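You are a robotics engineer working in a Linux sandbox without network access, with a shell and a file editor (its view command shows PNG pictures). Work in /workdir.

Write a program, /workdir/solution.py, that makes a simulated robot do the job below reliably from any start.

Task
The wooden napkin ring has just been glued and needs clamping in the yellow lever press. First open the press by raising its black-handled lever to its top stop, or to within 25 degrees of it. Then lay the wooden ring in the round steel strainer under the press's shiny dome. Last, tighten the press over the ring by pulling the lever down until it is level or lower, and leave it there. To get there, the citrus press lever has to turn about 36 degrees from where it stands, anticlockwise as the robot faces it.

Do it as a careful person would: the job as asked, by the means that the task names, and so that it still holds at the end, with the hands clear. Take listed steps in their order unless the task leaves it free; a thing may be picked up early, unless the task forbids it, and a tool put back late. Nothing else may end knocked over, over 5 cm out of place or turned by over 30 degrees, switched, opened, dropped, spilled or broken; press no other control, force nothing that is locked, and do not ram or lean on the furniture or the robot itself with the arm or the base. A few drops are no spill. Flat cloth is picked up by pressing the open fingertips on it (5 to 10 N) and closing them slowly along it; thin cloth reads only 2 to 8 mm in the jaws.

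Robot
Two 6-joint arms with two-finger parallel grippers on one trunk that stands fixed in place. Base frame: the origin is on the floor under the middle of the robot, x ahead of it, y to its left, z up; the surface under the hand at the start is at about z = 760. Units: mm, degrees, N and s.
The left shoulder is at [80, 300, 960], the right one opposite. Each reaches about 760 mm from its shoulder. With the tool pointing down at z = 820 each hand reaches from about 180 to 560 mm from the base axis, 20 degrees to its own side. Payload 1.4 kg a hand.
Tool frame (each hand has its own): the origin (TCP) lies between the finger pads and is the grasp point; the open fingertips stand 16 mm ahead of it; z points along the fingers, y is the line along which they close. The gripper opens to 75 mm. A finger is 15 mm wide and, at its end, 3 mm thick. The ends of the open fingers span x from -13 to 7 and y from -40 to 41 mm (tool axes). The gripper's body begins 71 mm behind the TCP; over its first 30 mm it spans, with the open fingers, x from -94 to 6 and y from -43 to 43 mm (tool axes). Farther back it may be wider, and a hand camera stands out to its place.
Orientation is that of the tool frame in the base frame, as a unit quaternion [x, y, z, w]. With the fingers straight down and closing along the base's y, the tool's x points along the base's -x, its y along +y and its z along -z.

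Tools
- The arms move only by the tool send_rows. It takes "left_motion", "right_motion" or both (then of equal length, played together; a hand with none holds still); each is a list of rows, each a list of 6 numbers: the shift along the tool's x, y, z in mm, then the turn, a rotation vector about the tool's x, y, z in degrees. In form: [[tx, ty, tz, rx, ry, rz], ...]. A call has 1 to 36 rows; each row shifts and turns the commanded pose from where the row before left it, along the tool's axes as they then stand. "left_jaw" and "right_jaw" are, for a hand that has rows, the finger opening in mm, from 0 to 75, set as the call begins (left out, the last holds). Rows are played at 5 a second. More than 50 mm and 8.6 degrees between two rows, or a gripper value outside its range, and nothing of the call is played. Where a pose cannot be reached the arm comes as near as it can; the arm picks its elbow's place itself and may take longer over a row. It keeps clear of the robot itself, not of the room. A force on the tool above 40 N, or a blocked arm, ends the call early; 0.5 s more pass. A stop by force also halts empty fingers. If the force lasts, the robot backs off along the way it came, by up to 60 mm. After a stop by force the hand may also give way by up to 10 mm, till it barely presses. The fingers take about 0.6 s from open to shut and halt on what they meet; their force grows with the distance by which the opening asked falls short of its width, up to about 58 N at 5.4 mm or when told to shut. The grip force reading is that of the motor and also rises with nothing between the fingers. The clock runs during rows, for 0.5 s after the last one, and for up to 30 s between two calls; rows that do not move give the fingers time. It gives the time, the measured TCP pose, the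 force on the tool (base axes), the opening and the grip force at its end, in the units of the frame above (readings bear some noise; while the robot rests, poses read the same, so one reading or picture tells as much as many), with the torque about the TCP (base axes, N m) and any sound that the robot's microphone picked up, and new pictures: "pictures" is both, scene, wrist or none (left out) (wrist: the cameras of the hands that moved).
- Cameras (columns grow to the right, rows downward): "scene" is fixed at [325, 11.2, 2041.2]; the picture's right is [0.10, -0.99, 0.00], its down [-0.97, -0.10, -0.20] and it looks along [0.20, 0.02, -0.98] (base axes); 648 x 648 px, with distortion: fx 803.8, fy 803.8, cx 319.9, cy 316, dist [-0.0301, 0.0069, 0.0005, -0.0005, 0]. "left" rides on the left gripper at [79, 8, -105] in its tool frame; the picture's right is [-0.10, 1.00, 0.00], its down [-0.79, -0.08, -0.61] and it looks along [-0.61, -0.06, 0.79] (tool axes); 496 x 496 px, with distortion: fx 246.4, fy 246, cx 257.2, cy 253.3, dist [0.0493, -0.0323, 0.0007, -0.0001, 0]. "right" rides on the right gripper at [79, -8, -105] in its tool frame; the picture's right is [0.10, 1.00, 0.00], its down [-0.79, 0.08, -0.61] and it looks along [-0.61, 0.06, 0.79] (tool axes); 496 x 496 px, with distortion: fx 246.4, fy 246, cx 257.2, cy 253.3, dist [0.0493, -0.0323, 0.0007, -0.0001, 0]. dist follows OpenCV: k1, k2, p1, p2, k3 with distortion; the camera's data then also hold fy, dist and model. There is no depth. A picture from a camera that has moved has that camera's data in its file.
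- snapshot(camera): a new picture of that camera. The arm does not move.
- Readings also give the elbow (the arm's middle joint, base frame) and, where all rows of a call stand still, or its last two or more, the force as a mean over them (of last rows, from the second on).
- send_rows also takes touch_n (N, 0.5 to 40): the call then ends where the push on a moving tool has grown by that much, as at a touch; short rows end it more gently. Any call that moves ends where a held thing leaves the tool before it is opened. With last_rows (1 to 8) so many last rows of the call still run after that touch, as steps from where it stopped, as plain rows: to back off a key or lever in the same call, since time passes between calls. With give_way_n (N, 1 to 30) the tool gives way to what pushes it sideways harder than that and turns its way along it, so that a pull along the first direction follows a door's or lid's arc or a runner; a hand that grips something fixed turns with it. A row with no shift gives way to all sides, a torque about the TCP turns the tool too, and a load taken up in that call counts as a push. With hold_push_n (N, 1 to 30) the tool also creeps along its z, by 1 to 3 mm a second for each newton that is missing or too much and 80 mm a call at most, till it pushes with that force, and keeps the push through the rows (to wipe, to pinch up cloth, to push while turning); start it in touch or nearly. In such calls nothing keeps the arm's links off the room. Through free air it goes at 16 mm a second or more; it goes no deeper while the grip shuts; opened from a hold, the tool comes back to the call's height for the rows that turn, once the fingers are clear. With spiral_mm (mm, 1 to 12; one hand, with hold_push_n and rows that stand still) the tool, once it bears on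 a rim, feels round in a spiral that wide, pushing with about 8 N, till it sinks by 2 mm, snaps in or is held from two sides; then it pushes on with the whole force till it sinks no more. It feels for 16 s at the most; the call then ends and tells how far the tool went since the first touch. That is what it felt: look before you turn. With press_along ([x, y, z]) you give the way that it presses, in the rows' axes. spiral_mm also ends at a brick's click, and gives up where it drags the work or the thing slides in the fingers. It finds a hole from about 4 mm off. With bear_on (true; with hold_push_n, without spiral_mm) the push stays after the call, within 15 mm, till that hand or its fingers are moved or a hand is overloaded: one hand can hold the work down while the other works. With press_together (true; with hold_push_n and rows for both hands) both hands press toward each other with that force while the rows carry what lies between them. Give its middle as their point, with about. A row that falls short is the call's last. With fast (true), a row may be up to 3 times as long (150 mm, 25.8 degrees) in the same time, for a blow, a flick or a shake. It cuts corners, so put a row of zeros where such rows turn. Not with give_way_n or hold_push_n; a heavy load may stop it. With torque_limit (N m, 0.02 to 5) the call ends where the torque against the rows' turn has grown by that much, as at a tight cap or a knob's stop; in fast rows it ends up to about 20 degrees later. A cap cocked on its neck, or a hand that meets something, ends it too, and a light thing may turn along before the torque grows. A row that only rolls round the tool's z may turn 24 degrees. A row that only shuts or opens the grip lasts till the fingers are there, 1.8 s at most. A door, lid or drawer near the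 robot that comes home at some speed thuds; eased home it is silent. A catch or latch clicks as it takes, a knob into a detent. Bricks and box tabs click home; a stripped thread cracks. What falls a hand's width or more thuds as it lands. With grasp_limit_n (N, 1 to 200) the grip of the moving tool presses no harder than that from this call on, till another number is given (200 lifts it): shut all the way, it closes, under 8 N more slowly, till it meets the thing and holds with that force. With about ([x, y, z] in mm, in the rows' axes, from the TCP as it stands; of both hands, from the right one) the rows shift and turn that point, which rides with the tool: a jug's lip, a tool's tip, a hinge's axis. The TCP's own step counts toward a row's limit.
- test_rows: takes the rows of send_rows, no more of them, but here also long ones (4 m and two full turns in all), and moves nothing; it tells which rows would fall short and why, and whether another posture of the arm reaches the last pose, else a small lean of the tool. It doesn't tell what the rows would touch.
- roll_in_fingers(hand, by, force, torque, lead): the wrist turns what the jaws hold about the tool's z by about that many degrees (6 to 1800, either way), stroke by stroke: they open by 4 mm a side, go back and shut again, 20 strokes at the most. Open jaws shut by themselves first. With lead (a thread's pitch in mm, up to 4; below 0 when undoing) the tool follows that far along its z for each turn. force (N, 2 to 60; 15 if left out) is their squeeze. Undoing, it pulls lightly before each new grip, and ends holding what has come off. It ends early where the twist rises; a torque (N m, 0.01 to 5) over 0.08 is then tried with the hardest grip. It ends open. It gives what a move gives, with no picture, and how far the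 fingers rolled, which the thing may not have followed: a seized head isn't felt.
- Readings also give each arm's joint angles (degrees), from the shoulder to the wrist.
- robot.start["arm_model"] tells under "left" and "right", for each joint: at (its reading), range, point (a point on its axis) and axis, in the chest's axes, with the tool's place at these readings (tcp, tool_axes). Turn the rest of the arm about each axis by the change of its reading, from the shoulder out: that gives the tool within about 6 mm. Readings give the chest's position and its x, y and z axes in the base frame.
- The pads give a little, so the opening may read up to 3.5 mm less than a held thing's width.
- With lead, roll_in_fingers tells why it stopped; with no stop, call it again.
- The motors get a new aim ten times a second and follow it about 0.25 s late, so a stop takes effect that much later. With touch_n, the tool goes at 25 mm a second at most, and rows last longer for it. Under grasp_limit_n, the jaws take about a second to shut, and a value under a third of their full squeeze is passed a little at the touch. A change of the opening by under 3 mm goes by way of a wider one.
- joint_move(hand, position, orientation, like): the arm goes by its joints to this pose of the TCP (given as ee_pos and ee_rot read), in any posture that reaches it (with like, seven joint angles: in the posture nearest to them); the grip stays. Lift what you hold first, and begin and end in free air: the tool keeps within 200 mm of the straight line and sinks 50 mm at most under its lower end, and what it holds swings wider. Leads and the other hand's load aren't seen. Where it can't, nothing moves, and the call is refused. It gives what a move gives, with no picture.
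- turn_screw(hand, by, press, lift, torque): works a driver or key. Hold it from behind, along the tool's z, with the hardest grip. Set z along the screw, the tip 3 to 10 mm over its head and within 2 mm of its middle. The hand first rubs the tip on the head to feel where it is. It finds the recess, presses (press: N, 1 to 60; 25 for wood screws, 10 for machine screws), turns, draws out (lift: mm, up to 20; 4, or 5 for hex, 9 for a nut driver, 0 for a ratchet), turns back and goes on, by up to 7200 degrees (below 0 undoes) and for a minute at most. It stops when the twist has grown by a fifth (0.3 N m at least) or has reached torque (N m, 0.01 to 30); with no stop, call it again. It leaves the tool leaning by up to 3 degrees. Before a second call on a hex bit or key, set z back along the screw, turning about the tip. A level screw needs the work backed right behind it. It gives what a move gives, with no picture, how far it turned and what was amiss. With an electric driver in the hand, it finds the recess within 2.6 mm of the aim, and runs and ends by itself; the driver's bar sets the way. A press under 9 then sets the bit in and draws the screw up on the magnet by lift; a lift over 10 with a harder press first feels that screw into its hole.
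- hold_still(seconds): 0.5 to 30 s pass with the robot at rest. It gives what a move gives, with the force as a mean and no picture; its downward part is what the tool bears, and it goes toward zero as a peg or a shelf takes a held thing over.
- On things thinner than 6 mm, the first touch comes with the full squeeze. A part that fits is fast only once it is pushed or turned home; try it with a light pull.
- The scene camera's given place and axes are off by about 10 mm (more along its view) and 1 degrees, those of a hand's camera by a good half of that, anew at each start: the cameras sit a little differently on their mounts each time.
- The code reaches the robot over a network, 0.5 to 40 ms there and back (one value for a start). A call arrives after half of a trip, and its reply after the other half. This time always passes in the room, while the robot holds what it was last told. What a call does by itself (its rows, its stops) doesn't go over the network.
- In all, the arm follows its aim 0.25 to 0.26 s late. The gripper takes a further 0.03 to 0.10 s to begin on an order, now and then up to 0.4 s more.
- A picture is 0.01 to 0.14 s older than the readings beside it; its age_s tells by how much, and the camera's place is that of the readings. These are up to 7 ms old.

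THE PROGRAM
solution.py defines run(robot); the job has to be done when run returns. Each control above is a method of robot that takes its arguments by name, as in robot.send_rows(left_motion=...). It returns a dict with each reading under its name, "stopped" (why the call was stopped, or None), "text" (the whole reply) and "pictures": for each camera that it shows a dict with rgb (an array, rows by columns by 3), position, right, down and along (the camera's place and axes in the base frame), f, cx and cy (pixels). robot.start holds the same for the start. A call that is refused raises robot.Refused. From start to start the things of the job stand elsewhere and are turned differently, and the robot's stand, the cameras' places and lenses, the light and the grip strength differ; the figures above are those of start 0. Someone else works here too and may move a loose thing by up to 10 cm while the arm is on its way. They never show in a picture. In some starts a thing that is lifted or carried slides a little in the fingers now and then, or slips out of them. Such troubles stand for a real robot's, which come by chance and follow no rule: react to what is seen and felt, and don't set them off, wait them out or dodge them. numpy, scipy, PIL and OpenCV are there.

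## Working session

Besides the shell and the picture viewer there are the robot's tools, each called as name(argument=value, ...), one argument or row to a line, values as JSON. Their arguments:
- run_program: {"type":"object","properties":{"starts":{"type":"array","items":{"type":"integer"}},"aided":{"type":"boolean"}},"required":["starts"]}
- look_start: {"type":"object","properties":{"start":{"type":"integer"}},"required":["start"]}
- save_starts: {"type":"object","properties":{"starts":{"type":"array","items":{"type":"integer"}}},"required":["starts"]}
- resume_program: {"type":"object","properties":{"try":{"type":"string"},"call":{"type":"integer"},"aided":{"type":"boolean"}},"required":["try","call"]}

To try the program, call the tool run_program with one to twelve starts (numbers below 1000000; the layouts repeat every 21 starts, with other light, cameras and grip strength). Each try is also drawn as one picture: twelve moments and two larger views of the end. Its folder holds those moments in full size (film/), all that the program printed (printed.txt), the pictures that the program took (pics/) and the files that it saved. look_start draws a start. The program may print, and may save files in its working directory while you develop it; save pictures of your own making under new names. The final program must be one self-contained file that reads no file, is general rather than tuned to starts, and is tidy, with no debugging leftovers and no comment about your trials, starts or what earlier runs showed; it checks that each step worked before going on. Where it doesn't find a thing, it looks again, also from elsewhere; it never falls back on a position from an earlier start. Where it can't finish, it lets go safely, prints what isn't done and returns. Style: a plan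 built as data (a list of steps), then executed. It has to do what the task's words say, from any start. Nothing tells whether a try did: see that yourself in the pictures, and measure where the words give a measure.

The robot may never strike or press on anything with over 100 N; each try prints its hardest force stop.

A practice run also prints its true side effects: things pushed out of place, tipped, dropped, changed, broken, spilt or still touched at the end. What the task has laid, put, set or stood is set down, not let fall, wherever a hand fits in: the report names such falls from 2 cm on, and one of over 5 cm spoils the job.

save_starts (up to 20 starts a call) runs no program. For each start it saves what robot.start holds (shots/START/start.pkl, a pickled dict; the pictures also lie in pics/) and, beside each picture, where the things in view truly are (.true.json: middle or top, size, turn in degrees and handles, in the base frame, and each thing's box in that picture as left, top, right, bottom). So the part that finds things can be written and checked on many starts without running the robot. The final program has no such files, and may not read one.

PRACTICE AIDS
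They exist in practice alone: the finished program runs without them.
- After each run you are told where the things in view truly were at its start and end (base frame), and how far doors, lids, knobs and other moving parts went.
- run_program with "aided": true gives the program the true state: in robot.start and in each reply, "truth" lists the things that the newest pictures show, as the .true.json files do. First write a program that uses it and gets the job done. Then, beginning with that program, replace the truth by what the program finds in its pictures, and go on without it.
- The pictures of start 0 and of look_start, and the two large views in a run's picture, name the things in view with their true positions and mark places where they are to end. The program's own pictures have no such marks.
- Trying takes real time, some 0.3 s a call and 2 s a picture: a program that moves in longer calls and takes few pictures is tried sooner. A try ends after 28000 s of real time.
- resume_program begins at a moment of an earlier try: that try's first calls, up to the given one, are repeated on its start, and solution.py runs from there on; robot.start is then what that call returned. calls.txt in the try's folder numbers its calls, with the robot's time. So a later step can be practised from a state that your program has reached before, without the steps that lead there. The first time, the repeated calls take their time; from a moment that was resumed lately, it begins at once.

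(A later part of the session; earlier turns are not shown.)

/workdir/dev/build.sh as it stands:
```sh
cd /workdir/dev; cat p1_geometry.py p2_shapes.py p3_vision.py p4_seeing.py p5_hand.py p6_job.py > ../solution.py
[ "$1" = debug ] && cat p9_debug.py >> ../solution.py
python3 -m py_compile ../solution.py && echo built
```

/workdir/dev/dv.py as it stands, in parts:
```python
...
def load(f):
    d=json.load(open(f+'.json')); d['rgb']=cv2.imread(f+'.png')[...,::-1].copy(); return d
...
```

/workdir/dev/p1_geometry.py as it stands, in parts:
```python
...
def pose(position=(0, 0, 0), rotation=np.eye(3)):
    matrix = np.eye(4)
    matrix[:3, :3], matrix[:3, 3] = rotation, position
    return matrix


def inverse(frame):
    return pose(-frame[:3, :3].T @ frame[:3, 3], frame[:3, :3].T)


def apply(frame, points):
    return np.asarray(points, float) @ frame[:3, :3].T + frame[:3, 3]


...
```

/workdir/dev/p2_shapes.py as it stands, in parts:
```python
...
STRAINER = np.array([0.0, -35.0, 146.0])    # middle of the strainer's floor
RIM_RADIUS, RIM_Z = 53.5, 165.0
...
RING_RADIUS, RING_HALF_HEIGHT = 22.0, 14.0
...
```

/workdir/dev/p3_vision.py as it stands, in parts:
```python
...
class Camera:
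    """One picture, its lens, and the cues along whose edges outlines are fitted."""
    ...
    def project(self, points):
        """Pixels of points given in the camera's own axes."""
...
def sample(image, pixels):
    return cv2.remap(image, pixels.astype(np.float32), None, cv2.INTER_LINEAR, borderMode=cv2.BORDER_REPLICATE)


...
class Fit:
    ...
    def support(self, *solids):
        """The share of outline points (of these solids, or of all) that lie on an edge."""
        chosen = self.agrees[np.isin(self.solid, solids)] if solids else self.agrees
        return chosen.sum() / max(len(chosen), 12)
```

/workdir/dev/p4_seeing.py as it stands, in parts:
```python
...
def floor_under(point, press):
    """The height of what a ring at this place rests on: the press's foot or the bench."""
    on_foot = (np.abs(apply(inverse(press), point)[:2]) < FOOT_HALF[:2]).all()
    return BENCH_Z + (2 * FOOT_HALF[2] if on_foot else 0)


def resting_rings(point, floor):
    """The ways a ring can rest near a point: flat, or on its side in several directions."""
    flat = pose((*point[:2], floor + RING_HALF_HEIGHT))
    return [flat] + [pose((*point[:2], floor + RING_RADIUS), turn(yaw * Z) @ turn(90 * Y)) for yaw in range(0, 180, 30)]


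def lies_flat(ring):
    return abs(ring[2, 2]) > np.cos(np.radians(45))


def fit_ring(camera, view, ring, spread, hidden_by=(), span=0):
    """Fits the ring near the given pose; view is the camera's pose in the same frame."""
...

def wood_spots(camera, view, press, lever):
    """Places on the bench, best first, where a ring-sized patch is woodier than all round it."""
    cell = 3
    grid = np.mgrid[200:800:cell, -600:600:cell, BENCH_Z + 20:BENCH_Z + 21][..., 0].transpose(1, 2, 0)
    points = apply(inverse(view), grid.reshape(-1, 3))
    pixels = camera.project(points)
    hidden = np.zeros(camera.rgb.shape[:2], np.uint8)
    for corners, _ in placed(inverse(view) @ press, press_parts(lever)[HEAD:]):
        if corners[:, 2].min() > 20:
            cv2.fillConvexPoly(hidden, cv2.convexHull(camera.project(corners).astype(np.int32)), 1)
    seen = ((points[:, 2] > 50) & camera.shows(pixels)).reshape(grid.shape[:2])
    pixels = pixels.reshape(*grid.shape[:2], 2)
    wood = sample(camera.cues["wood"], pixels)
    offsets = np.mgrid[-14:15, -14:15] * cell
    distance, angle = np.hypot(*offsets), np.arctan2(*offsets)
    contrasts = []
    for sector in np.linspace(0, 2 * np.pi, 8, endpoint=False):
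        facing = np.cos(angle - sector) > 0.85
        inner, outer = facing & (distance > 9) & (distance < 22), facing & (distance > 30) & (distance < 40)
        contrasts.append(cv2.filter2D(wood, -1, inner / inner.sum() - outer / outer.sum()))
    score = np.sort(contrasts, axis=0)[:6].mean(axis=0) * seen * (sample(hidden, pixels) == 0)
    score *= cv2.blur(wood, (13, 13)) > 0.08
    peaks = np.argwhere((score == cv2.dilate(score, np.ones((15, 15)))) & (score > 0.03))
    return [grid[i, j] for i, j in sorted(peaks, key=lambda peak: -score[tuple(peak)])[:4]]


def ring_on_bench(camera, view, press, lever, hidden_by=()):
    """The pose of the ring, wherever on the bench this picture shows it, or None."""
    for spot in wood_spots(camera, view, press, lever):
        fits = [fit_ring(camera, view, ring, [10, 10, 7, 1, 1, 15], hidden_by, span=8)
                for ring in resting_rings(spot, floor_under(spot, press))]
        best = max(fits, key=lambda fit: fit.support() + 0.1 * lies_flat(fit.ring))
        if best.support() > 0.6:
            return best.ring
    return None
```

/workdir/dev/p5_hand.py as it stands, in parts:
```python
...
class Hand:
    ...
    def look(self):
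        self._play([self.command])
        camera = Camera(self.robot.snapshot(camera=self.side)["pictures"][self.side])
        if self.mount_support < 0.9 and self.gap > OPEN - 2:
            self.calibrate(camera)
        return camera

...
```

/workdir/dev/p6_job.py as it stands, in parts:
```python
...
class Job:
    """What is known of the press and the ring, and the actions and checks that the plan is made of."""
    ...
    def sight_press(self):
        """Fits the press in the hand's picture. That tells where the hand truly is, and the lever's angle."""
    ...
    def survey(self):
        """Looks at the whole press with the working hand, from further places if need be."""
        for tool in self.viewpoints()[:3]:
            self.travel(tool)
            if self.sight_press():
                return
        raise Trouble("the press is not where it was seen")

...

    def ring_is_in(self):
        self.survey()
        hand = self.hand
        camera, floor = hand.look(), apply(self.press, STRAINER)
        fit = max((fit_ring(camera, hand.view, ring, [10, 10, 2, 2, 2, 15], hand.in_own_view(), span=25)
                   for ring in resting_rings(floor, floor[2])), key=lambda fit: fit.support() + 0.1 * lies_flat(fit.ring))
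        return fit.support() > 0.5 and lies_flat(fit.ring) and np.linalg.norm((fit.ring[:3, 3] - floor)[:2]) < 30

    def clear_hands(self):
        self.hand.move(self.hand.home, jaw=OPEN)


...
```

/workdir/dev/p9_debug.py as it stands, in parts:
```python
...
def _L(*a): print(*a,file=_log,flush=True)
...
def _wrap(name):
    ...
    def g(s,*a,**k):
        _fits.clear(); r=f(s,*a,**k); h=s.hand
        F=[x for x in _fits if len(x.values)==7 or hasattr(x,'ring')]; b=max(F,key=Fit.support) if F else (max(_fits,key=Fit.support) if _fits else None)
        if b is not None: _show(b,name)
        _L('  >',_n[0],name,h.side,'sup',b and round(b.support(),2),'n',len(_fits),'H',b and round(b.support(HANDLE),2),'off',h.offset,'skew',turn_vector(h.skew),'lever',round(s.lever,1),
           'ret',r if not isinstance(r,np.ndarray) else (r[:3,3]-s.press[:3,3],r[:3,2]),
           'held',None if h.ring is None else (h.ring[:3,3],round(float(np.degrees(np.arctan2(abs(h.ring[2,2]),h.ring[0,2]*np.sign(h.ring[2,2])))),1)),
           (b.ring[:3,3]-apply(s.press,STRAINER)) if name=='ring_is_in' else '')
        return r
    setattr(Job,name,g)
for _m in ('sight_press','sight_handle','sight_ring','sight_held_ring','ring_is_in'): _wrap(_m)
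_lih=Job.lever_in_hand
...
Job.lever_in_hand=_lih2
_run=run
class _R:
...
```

View /workdir/m.png

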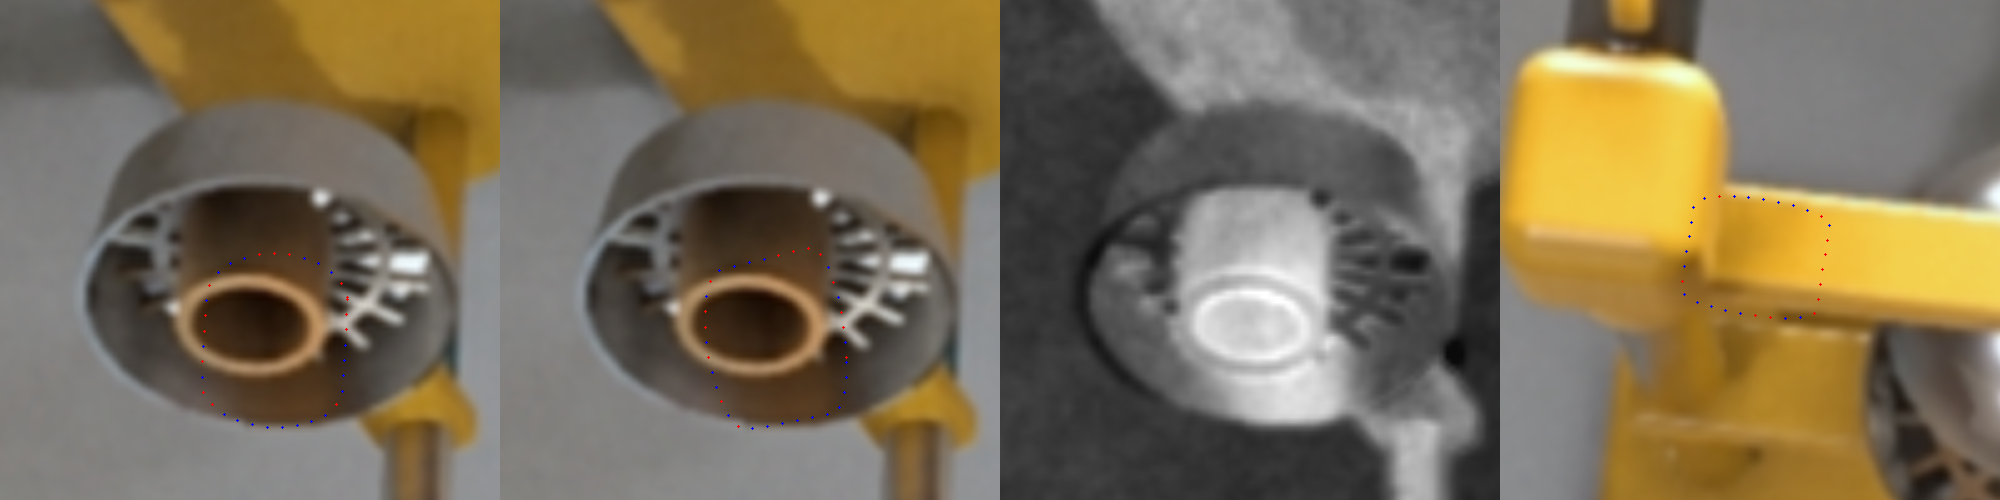

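```bash
cd /workdir/dev; python3 - <<'E'
s=open('p4_seeing.py').read()
a=s.index("    offsets = np.mgrid[-14:15"); b=s.index("    score *= cv2.blur")
s=s[:a]+'''    score = round_contrast(wood, cell, (9, 22), (30, 40)) * seen * (sample(hidden, pixels) == 0)
'''+s[b:]
a=s.index("def wood_spots")
s=s[:a]+'''def round_contrast(image, cell, band, other):
    """By how much the image, nearly all round each place, is higher between the radii of band than of other."""
    reach = int(max(*band, *other) / cell) + 1
    offsets = np.mgrid[-reach:reach + 1, -reach:reach + 1] * cell
    distance, angle = np.hypot(*offsets), np.arctan2(*offsets)
    contrasts = []
    for sector in np.linspace(0, 2 * np.pi, 8, endpoint=False):
        high, low = ((np.cos(angle - sector) > 0.85) & (distance > near) & (distance < far) for near, far in (band, other))
        contrasts.append(cv2.filter2D(image, -1, high / high.sum() - low / low.sum()))
    return np.sort(contrasts, axis=0)[:6].mean(axis=0)


'''+s[a:]
a=s.index("def ring_on_bench")
s=s[:a]+'''def ring_on_bench(camera, view, press, lever, hidden_by=()):
    """The pose of the ring, wherever on the bench this picture shows it, or None."""
    for spot in wood_spots(camera, view, press, lever):
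        fits = [fit_ring(camera, view, ring, [10, 10, 7, 1, 1, 15], hidden_by, span=8)
                for ring in resting_rings(spot, floor_under(spot, press))]
        best = max(fits, key=lambda fit: fit.support() + 0.1 * lies_flat(fit.ring))
        if best.support() > 0.72:
            return best.ring
    return None


def ring_in_strainer(camera, view, press):
    """How clearly the pale top of a ring that lies flat shows in the strainer, and how far off its middle.

    The steel mirrors the ring, so its outline is of no use here.
    """
    grid = np.mgrid[-60:61, -60:61, 2 * RING_HALF_HEIGHT:2 * RING_HALF_HEIGHT + 1][..., 0].transpose(1, 2, 0)
    pixels = camera.project(apply(inverse(view) @ press, STRAINER + grid.reshape(-1, 3))).reshape(121, 121, 2)
    pale = round_contrast(np.log(sample(camera.rgb[..., 0], pixels) + 25), 1, (17.5, 21.5), (8, 15))
    wooden = cv2.blur(sample(camera.cues["wood"], pixels), (31, 31)) > 0.15
    off_middle = np.linalg.norm(grid[..., :2], axis=2)
    score = pale * wooden * (off_middle < RIM_RADIUS - RING_RADIUS + 3)
    return score.max(), off_middle.flat[score.argmax()]
'''
open('p4_seeing.py','w').write(s)
s=open('p6_job.py').read()
a=s.index("    def ring_is_in"); b=s.index("    def clear_hands")
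s=s[:a]+'''    def ring_is_in(self):
        self.survey()
        clarity, _ = ring_in_strainer(self.hand.look(), self.hand.view, self.press)
        return clarity > 0.15

'''+s[b:]
open('p6_job.py','w').write(s)
s=open('p9_debug.py').read()
s=s.replace(",\n           (b.ring[:3,3]-apply(s.press,STRAINER)) if name=='ring_is_in' else '')",")").replace(",'ring_is_in'): _wrap","): _wrap")
s=s.replace("_run=run","""_ris=ring_in_strainer
def ring_in_strainer(*a):
    r=_ris(*a); _L('  > in strainer',round(float(r[0]),2),round(float(r[1]),1)); return r
_run=run""")
open('p9_debug.py','w').write(s)
E
cat > t13.py <<'E'
for f in ('p1_geometry','p2_shapes','p3_vision','p4_seeing','p5_hand','p6_job','dv'): exec(open(f+'.py').read())
class R: pass
for n in ('042','088'):
    r=R(); r.start=pickle.load(open(f'../shots/0/start.pkl','rb'))
    j=Job(r); j.press=pose((557,50,760)); j.lever=85; h=j.hand
    c=Camera(load(f'../runs/008_start0/pics/{n}_right')); M0=inverse(h.reading)@h.lens.pose; h.reading=c.pose@inverse(M0); h.look=lambda:c
    print(j.sight_press(), ring_in_strainer(c,h.view,j.press))
E
python3 t13.py; bash build.sh debug
```

```text
True (np.float32(-0.0), np.float64(84.8528137423857))
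True (np.float32(0.7776904), np.float64(12.041594578792296))
built
```

run_program(
  starts=[0,1,2,3],
)

```text
start 0: the program ran to its end; ended at 142 s after 100 calls; force stops 0; side effects: none; picture: runs/009_start0/film.png
truly, at the start (base frame, mm): citrus press lever middle [597.0, 24.0, 1202.0], turned to 46.3 degrees (shut 0.0, open 100.0); napkin ring middle [489.0, -201.0, 774.0], turned 70.0 degrees; shop towel middle [457.0, 273.0, 769.0], its own corners [[499.0, 294.0, 761.0], [517.0, 375.0, 762.0], [345.0, 301.0, 748.0], [394.0, 182.0, 762.0]], 60% lying open; gray battery pack middle [550.0, 500.0, 789.0], turned -95.0 degrees; citrus press middle [557.0, 50.0, 952.0], turned 0.0 degrees; hose clamp middle [657.0, -177.0, 766.0], turned 90.0 degrees; press cup middle [557.0, 44.0, 1001.0], slid to 51.0 (shut 0.0, open 110.0); fan rotor middle [720.0, -370.0, 935.0], turned to 0.0 degrees (shut 0.0, open 360.0); axial fan middle [720.0, -380.0, 930.0], turned -180.0 degrees; teal battery pack middle [540.0, 650.0, 789.0], turned -95.0 degrees; axial fan dial middle [720.0, -380.0, 1109.0], turned to 0.0 degrees (shut 0.0, open 90.0)
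truly, at the end (base frame, mm): citrus press lever middle [597.0, -5.0, 1116.0], turned to 87.4 degrees (shut 0.0, open 100.0); napkin ring middle [556.0, 5.0, 920.0], turned 85.0 degrees; press strainer top [557.0, 15.0, 906.0], turned 0.0 degrees; shop towel middle [457.0, 273.0, 769.0], its own corners [[499.0, 294.0, 761.0], [517.0, 375.0, 762.0], [345.0, 301.0, 748.0], [394.0, 182.0, 762.0]], 60% lying open; gray battery pack middle [550.0, 500.0, 789.0], turned -95.0 degrees
truly, parts that move: citrus press lever turns from 0 (shut) to 100 (open) degrees: 46.3 at the start, -0 to 87.4 on the way, 87.4 at the end; press cup slides from 0 (shut) to 110 (open) mm: 51 at the start, -0 to 96.2 on the way, 96.1 at the end; fan rotor turns from 0 (shut) to 360 (open) degrees: 0 at the start, 0 to 0 on the way, 0 at the end; axial fan dial turns from 0 (shut) to 90 (open) degrees: 0 at the start, 0 to 0 on the way, 0 at the end
done: move the hands out of the way
done: find the press
done: raise the lever to its top stop
done: pick up the ring
done: lay the ring in the strainer
done: pull the lever down to level or lower
done: move the hands clear

start 1: the program ran to its end; ended at 129 s after 94 calls; force stops 0; side effects: none; picture: runs/009_start1/film.png
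truly, at the start (base frame, mm): citrus press lever middle [540.0, -106.0, 1202.0], turned to 46.3 degrees (shut 0.0, open 100.0); napkin ring middle [466.0, -259.0, 774.0], turned 35.0 degrees; press strainer top [500.0, -115.0, 906.0], turned 0.0 degrees; shop towel middle [457.0, 223.0, 769.0], its own corners [[499.0, 244.0, 761.0], [517.0, 325.0, 762.0], [345.0, 251.0, 748.0], [394.0, 132.0, 762.0]], 60% lying open; hose clamp middle [600.0, -307.0, 766.0], turned 90.0 degrees; gray battery pack middle [550.0, 450.0, 789.0], turned -95.0 degrees; citrus press middle [500.0, -80.0, 952.0], turned 0.0 degrees; press cup middle [500.0, -86.0, 1001.0], slid to 51.0 (shut 0.0, open 110.0); teal battery pack middle [540.0, 600.0, 789.0], turned -95.0 degrees; fan rotor middle [720.0, -420.0, 935.0], turned to 0.0 degrees (shut 0.0, open 360.0); axial fan middle [720.0, -430.0, 930.0], turned -180.0 degrees; axial fan dial middle [720.0, -430.0, 1109.0], turned to 0.0 degrees (shut 0.0, open 90.0)
truly, at the end (base frame, mm): citrus press lever middle [540.0, -135.0, 1116.0], turned to 87.4 degrees (shut 0.0, open 100.0); napkin ring middle [495.0, -124.0, 920.0], turned 61.0 degrees; press strainer top [500.0, -115.0, 906.0], turned 0.0 degrees; gray battery pack middle [550.0, 450.0, 789.0], turned -95.0 degrees; shop towel middle [457.0, 223.0, 769.0], its own corners [[499.0, 244.0, 761.0], [517.0, 325.0, 762.0], [345.0, 251.0, 748.0], [394.0, 132.0, 762.0]], 60% lying open; teal battery pack middle [540.0, 600.0, 789.0], turned -95.0 degrees; press cup middle [500.0, -86.0, 956.0], slid to 96.1 (shut 0.0, open 110.0); hose clamp middle [600.0, -307.0, 766.0], turned 90.0 degrees
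truly, parts that move: citrus press lever turns from 0 (shut) to 100 (open) degrees: 46.3 at the start, -0 to 87.5 on the way, 87.4 at the end; press cup slides from 0 (shut) to 110 (open) mm: 51 at the start, -0 to 96.2 on the way, 96.1 at the end; fan rotor turns from 0 (shut) to 360 (open) degrees: 0 at the start, 0 to 0 on the way, 0 at the end; axial fan dial turns from 0 (shut) to 90 (open) degrees: 0 at the start, 0 to 0 on the way, 0 at the end
done: move the hands out of the way
done: find the press
done: raise the lever to its top stop
done: pick up the ring
done: lay the ring in the strainer
done: pull the lever down to level or lower
done: move the hands clear

start 2: the program ran to its end; ended at 140 s after 102 calls; force stops 0; side effects: none; picture: runs/009_start2/film.png
truly, at the start (base frame, mm): citrus press lever middle [622.0, -26.0, 1202.0], turned to 46.3 degrees (shut 0.0, open 100.0); napkin ring middle [527.0, -280.0, 774.0], turned -149.0 degrees; press strainer top [582.0, -35.0, 906.0], turned 0.0 degrees; shop towel middle [507.0, 223.0, 769.0], its own corners [[549.0, 244.0, 761.0], [567.0, 325.0, 762.0], [395.0, 251.0, 748.0], [444.0, 132.0, 762.0]], 60% lying open; gray battery pack middle [600.0, 450.0, 789.0], turned -95.0 degrees; hose clamp middle [682.0, -227.0, 766.0], turned 90.0 degrees; citrus press middle [582.0, 0.0, 952.0], turned 0.0 degrees; press cup middle [582.0, -6.0, 1001.0], slid to 51.0 (shut 0.0, open 110.0); teal battery pack middle [590.0, 600.0, 789.0], turned -95.0 degrees; fan rotor middle [770.0, -420.0, 935.0], turned to 0.0 degrees (shut 0.0, open 360.0); axial fan middle [770.0, -430.0, 930.0], turned -180.0 degrees
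truly, at the end (base frame, mm): citrus press lever middle [622.0, -55.0, 1116.0], turned to 87.4 degrees (shut 0.0, open 100.0); napkin ring middle [584.0, -47.0, 920.0], turned -130.0 degrees; press strainer top [582.0, -35.0, 906.0], turned 0.0 degrees; shop towel middle [507.0, 223.0, 769.0], its own corners [[549.0, 244.0, 761.0], [567.0, 325.0, 762.0], [395.0, 251.0, 748.0], [444.0, 132.0, 762.0]], 60% lying open
truly, parts that move: citrus press lever turns from 0 (shut) to 100 (open) degrees: 46.3 at the start, -0 to 87.5 on the way, 87.4 at the end; press cup slides from 0 (shut) to 110 (open) mm: 51 at the start, -0 to 96.2 on the way, 96.1 at the end; fan rotor turns from 0 (shut) to 360 (open) degrees: 0 at the start, 0 to 0 on the way, 0 at the end; axial fan dial turns from 0 (shut) to 90 (open) degrees: 0 at the start, 0 to 0 on the way, 0 at the end
done: move the hands out of the way
done: find the press
done: raise the lever to its top stop
done: pick up the ring
done: lay the ring in the strainer
done: pull the lever down to level or lower
done: move the hands clear

start 3: the program ran to its end; ended at 141 s after 99 calls; force stops 0; side effects: none; picture: runs/009_start3/film.png
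truly, at the start (base frame, mm): citrus press lever middle [590.0, -22.0, 1202.0], turned to 46.3 degrees (shut 0.0, open 100.0); napkin ring middle [481.0, -202.0, 774.0], turned -160.0 degrees; press strainer top [550.0, -31.0, 906.0], turned 0.0 degrees; shop towel middle [507.0, 273.0, 769.0], its own corners [[549.0, 294.0, 761.0], [567.0, 375.0, 762.0], [395.0, 301.0, 748.0], [444.0, 182.0, 762.0]], 60% lying open; hose clamp middle [650.0, -223.0, 766.0], turned 90.0 degrees; gray battery pack middle [600.0, 500.0, 789.0], turned -95.0 degrees; citrus press middle [550.0, 4.0, 952.0], turned 0.0 degrees; press cup middle [550.0, -2.0, 1001.0], slid to 51.0 (shut 0.0, open 110.0); fan rotor middle [770.0, -370.0, 935.0], turned to 0.0 degrees (shut 0.0, open 360.0); axial fan middle [770.0, -380.0, 930.0], turned -180.0 degrees; teal battery pack middle [590.0, 650.0, 789.0], turned -95.0 degrees
truly, at the end (base frame, mm): citrus press lever middle [590.0, -51.0, 1116.0], turned to 87.4 degrees (shut 0.0, open 100.0); napkin ring middle [553.0, -46.0, 920.0], turned -140.0 degrees; press strainer top [550.0, -31.0, 906.0], turned 0.0 degrees; shop towel middle [507.0, 273.0, 769.0], its own corners [[549.0, 294.0, 761.0], [567.0, 375.0, 762.0], [395.0, 301.0, 748.0], [444.0, 182.0, 762.0]], 60% lying open; gray battery pack middle [600.0, 500.0, 789.0], turned -95.0 degrees
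truly, parts that move: citrus press lever turns from 0 (shut) to 100 (open) degrees: 46.3 at the start, -0 to 87.4 on the way, 87.4 at the end; press cup slides from 0 (shut) to 110 (open) mm: 51 at the start, -0 to 96.1 on the way, 96.1 at the end; fan rotor turns from 0 (shut) to 360 (open) degrees: 0 at the start, 0 to 0 on the way, 0 at the end; axial fan dial turns from 0 (shut) to 90 (open) degrees: 0 at the start, 0 to 0 on the way, 0 at the end
done: move the hands out of the way
done: find the press
done: raise the lever to its top stop
done: pick up the ring
done: lay the ring in the strainer
done: pull the lever down to level or lower
done: move the hands clear
```

```bash
cd /workdir; cp solution.py dev/solution_v1_debug.py
sed -n '/in strainer/,$p' runs/009_start1/log.txt | cut -c1-200; grep -h "  > " runs/009_start[23]/log.txt | cut -c1-200 | sed 's/array//g; s/held None//'
```

```text
  > in strainer 0.63 10.3
66 survey r t88.2 n 1 [ 314.5 -126.5 1136.2] lag [-2.5  3.2 -3.9] 0.5 F [-0.7  0.3 -1. ] gap 74.9  
67 sight_press r t88.9 n 1 [ 314.5 -126.5 1136.2] lag [-2.5  3.2 -3.9] 0.5 F [-1.3  0.8 -0.9] gap 74.9  
  > 13 sight_press right sup 0.86 n 2 H 0.0 off [-25.1   9.7   0.1] skew [-0.9 -0.8  1.1] lever 84.9 ret True held None
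69 take_handle r t91.6 n 8 [ 468.6  -39.8 1296.5] lag [-2.2 -0.3 -2.7] 0.6 F [-5.6 -3.2 -6.6] gap 74.9 {'right_jaw': 75.0} 
70 sight_handle r t92.3 n 1 [ 468.5  -39.9 1296.8] lag [-2.3 -0.4 -2.4] 0.6 F [-3.  -1.8 -3.8] gap 74.9  
  > 14 sight_handle right sup 0.94 n 3 H 0.94 off [-27.2   9.8   4. ] skew [-0.9 -0.9  1.9] lever 84.9 ret True held None
72 take_handle r t93.7 n 3 [ 508.5  -31.4 1293.5] lag [-3.4 -0.4 -1.8] 0.2 F [-7.  -3.6 -7.6] gap 74.9  
73 take_handle r t96.3 n 5 [ 557.6  -18.1 1297.3] lag [-3.2  2.1  2. ] 0.5 F [ -9.1  -7.1 -10.2] gap 74.9 {'touch_n': 20} 
74 take_handle r t100.9 n 3 [ 559.5  -19.8 1294.8] lag [-1.3  0.4 -0.5] 0.6 F [0.3 0.  1.2] gap 24.1 {'grasp_limit_n': 12, 'right_jaw': 0.0} 
75 swing_lever r t102.5 n 5 [ 559.7  -59.8 1286.4] lag [-0.2  5.9  1.9] 1.6 F [7.6 5.  7.4] gap 24.1  
     sent 69.9 read 71.8 trail -1.9
76 swing_lever r t104.1 n 5 [ 560.  -101.7 1265.1] lag [-0.2  5.6  2.3] 1.6 F [3.4 2.2 2.9] gap 23.8  
     sent 54.9 read 56.7 trail -1.8
77 swing_lever r t105.7 n 5 [ 560.3 -136.  1233.7] lag [-0.2  5.9  2.7] 1.3 F [-0.8  1.2 -0.3] gap 23.8  
     sent 39.9 read 41.7 trail -1.8
78 swing_lever r t107.2 n 5 [ 561.2 -160.9 1195.3] lag [0.5 6.1 4. ] 1.0 F [5.2 2.6 3.7] gap 23.8  
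     sent 24.9 read 26.9 trail -2.0
79 swing_lever r t108.8 n 5 [ 560.6 -175.1 1151. ] lag [-0.2  6.   4.6] 1.2 F [4.9 3.3 2.1] gap 23.8  
     sent 9.9 read 11.6 trail -1.7
80 swing_lever r t110.3 n 5 [ 560.4 -177.9 1128.4] lag [-0.5  5.7  5.8] 1.5 F [3.  3.  0.4] gap 23.8  
     sent 2.3 read 4.2 trail -1.9
81 swing_lever r t111.0 n 1 [ 560.2 -177.9 1122.8] lag [-0.7  5.9  6.5] 1.4 F [3.1 2.7 1.5] gap 23.8  
     sent 0.3 read 2.3 trail -2.1
82 swing_lever r t111.8 n 1 [ 560.2 -177.9 1116.5] lag [-0.7  5.8  6.5] 1.6 F [3.4 3.6 1.7] gap 23.8  
     sent -1.7 read 0.3 trail -2.0
83 swing_lever r t112.5 n 1 [ 560.2 -177.7 1111. ] lag [-0.7  5.7  7.3] 1.8 F [4.  2.8 4.3] gap 23.8  
     sent -3.7 read -1.6 trail -2.2
84 swing_lever r t113.3 n 1 [ 560.  -177.7 1111. ] lag [-0.8  5.2 13.5] 3.5 F [5.4 1.7 4.1] gap 24.1  
     sent -5.7 read -1.6 trail -4.1
85 swing_lever r t114.6 n 1 [ 560.4 -177.7 1111.1] lag [-0.4  4.4 19.9] 5.8 F [3.2 2.3 4.5] gap 24.5  
     sent -7.7 read -1.7 trail -6.0
86 swing_lever r t115.4 n 1 [ 560.3 -177.6 1111.4] lag [-0.5  3.6 26.4] 7.6 F [4.5 0.5 6.3] gap 25.2  
     sent -9.7 read -1.7 trail -8.0
87 swing_lever r t116.6 n 1 [ 559.9 -177.2 1112.1] lag [-0.9  2.8 33.2] 9.2 F [5.8 1.2 6. ] gap 26.3  
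     sent -11.7 read -1.6 trail -10.2
88 swing_lever r t118.2 n 5 [ 559.8 -176.8 1113. ] lag [-0.1  0.4  0.9] 1.8 F [1.3 1.  1.3] gap 25.2  
89 swing_lever r t119.7 n 3 [ 560.  -176.8 1113.8] lag [0.1 0.4 1.7] 0.9 F [1.  0.  0.2] gap 74.9 {'grasp_limit_n': 25, 'right_jaw': 75.0} 
90 swing_lever r t121.3 n 5 [ 465.4 -198.5 1102.1] lag [2.1 0.9 0.1] 0.4 F [0.8 1.  1.9] gap 74.9  
91 survey r t125.2 n 15 [ 317.5 -130.  1134.9] lag [-1.3  0.9 -0.6] 0.4 F [-1.5 -4.5 -5.3] gap 74.9  
92 sight_press r t125.9 n 1 [ 317.4 -130.  1134.9] lag [-1.4  0.9 -0.6] 0.4 F [ 0.4 -1.7 -3.1] gap 74.9  
  > 15 sight_press right sup 0.92 n 2 H 0.92 off [-24.7   7.1  -0.9] skew [-0.6 -0.8  1.6] lever -2.0 ret True held None
94 clear_hands r t129.2 n 11 [ 273.1 -427.6 1023.7] lag [-1.6 -0.5  2.8] 0.8 F [-0.1  1.7  0.9] gap 74.9 {'right_jaw': 75.0} 
  > 1 sight_press left sup 0.84 n 2 H 0.91 off [-18.6  17.3  -2.7] skew [-1.8  0.5 -0.4] lever 39.5 ret True 
  > 2 sight_handle left sup 0.95 n 3 H 0.95 off [-15.5   6.9  -8.3] skew [-1.1  1.1  0.2] lever 39.5 ret True 
  > 3 sight_press left sup 0.79 n 2 H 0.0 off [-19.3  15.3  -3.3] skew [-2.2  0.6 -0.8] lever 84.2 ret True 
  > 4 sight_press right sup 0.83 n 2 H 0.0 off [-14.1   5.6  -5.7] skew [ 1.2  2.3 -5.6] lever 84.8 ret True 
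  > 5 sight_ring right sup 0.81 n 1 H 0.0 off [-14.1   5.6   4.6] skew [ 1.2  2.3 -5.6] lever 84.8 ret (([ -42.7, -290.5,   14. ]), ([0., 0., 1.])) 
  > 6 sight_ring right sup 0.93 n 1 H 0.0 off [-14.1   5.6  -1. ] skew [ 1.2  2.3 -5.6] lever 84.8 ret (([ -47.7, -288.3,   14. ]), ([-0.,  0.,  1.])) 
  > 7 sight_held_ring right sup 0.95 n 3 H 0.0 off [-14.1   5.6  -1. ] skew [ 1.2  2.3 -5.6] lever 84.8 ret None held (([ 3.7, -0.4,  4.4]), 42.0)
  > 8 sight_held_ring right sup 0.86 n 3 H 0.0 off [-14.1   5.6  -1. ] skew [ 1.2  2.3 -5.6] lever 84.8 ret None held (([ 5. , -0.2,  3.1]), 41.6)
  > 9 sight_press right sup 0.92 n 2 H 0.0 off [-12.7   9.2  -6.4] skew [-1.1  1.5 -2.3] lever 88.3 ret True held (([ 5. , -0.2,  3.1]), 41.6)
  > 10 sight_press right sup 0.77 n 9 H 0.0 off [-12.7   9.2  -6.4] skew [-1.1  1.5 -2.3] lever 88.3 ret False held (([ 5. , -0.2,  3.1]), 41.6)
  > 11 sight_held_ring right sup 0.85 n 3 H 0.0 off [-12.7   9.2  -6.4] skew [-1.1  1.5 -2.3] lever 88.3 ret None held (([3.1, 0.6, 5.7]), 42.8)
  > 12 sight_held_ring right sup 0.86 n 3 H 0.0 off [-12.7   9.2  -6.4] skew [-1.1  1.5 -2.3] lever 88.3 ret None held (([3.3, 0.4, 5.2]), 42.0)
  > 13 sight_press right sup 0.83 n 2 H 0.0 off [-14.    5.3  -5.7] skew [ 1.   2.5 -5.6] lever 84.3 ret True 
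  > in strainer 0.86 12.0
  > 14 sight_press right sup 0.81 n 2 H 0.0 off [-15.1   5.4  -6.1] skew [ 0.8  2.6 -5.9] lever 85.1 ret True 
  > 15 sight_handle right sup 0.82 n 3 H 0.82 off [-10.6  10.4 -16.4] skew [ 0.9  4.1 -5.3] lever 85.1 ret True 
  > 16 sight_press right sup 0.8 n 2 H 0.78 off [-7.4  4.6 -9.8] skew [-2.   1.2 -2.7] lever -2.7 ret True 
  > 1 sight_press left sup 0.96 n 2 H 0.96 off [ 0.5 -1.5 -2.5] skew [1.3 1.  4.2] lever 39.4 ret True 
  > 2 sight_handle left sup 1.0 n 3 H 1.0 off [  3.4 -11.8  -0.5] skew [ 1.6 -0.6  4.3] lever 39.4 ret True 
  > 3 sight_press left sup 0.87 n 2 H 0.0 off [ 0.7 -0.7 -3.5] skew [1.2 1.  4.1] lever 85.2 ret True 
  > 4 sight_press right sup 0.95 n 2 H 0.0 off [-0.2 -8.1 -2.7] skew [-0.3  1.3  0.6] lever 85.4 ret True 
  > 5 sight_ring right sup 1.0 n 1 H 0.0 off [-0.2 -8.1 -1.9] skew [-0.3  1.3  0.6] lever 85.4 ret (([ -70.2, -208.1,   14. ]), ([ 0., -0.,  1.])) 
  > 6 sight_ring right sup 0.96 n 1 H 0.0 off [-0.2 -8.1 -2.2] skew [-0.3  1.3  0.6] lever 85.4 ret (([ -68.7, -205.5,   14. ]), ([0., 0., 1.])) 
  > 7 sight_held_ring right sup 0.87 n 3 H 0.0 off [-0.2 -8.1 -2.2] skew [-0.3  1.3  0.6] lever 85.4 ret None held (([6.8, 0.3, 3.1]), 39.0)
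  > 8 sight_held_ring right sup 0.88 n 3 H 0.0 off [-0.2 -8.1 -2.2] skew [-0.3  1.3  0.6] lever 85.4 ret None held (([6.3, 0.3, 4.1]), 39.8)
  > 9 sight_press right sup 0.96 n 2 H 0.0 off [ 0.3 -7.  -6.1] skew [-0.2  1.   0.4] lever 86.1 ret True held (([6.3, 0.3, 4.1]), 39.8)
  > 10 sight_press right sup 0.74 n 9 H 0.0 off [ 0.3 -7.  -6.1] skew [-0.2  1.   0.4] lever 86.1 ret False held (([6.3, 0.3, 4.1]), 39.8)
  > 11 sight_held_ring right sup 0.9 n 3 H 0.0 off [ 0.3 -7.  -6.1] skew [-0.2  1.   0.4] lever 86.1 ret None held (([6.2, 0.6, 4.2]), 39.8)
  > 12 sight_held_ring right sup 0.92 n 3 H 0.0 off [ 0.3 -7.  -6.1] skew [-0.2  1.   0.4] lever 86.1 ret None held (([5.3, 0.1, 5.6]), 40.0)
  > 13 sight_press right sup 0.94 n 2 H 0.0 off [ 0.6 -6.9 -3.7] skew [-0.5  1.2  0.5] lever 84.9 ret True 
  > in strainer 0.59 16.1
  > 14 sight_press left sup 0.86 n 2 H 0.0 off [ 0.1 -0.9 -3.3] skew [1.1 1.1 4.1] lever 85.3 ret True 
  > 15 sight_handle left sup 0.96 n 3 H 0.96 off [ 6.1 -9.   0.5] skew [1.4 0.9 4.2] lever 85.3 ret True 
  > 16 sight_press left sup 0.96 n 2 H 0.95 off [-0.6 -1.1 -4.2] skew [1.6 1.  4.6] lever -1.7 ret True 
```

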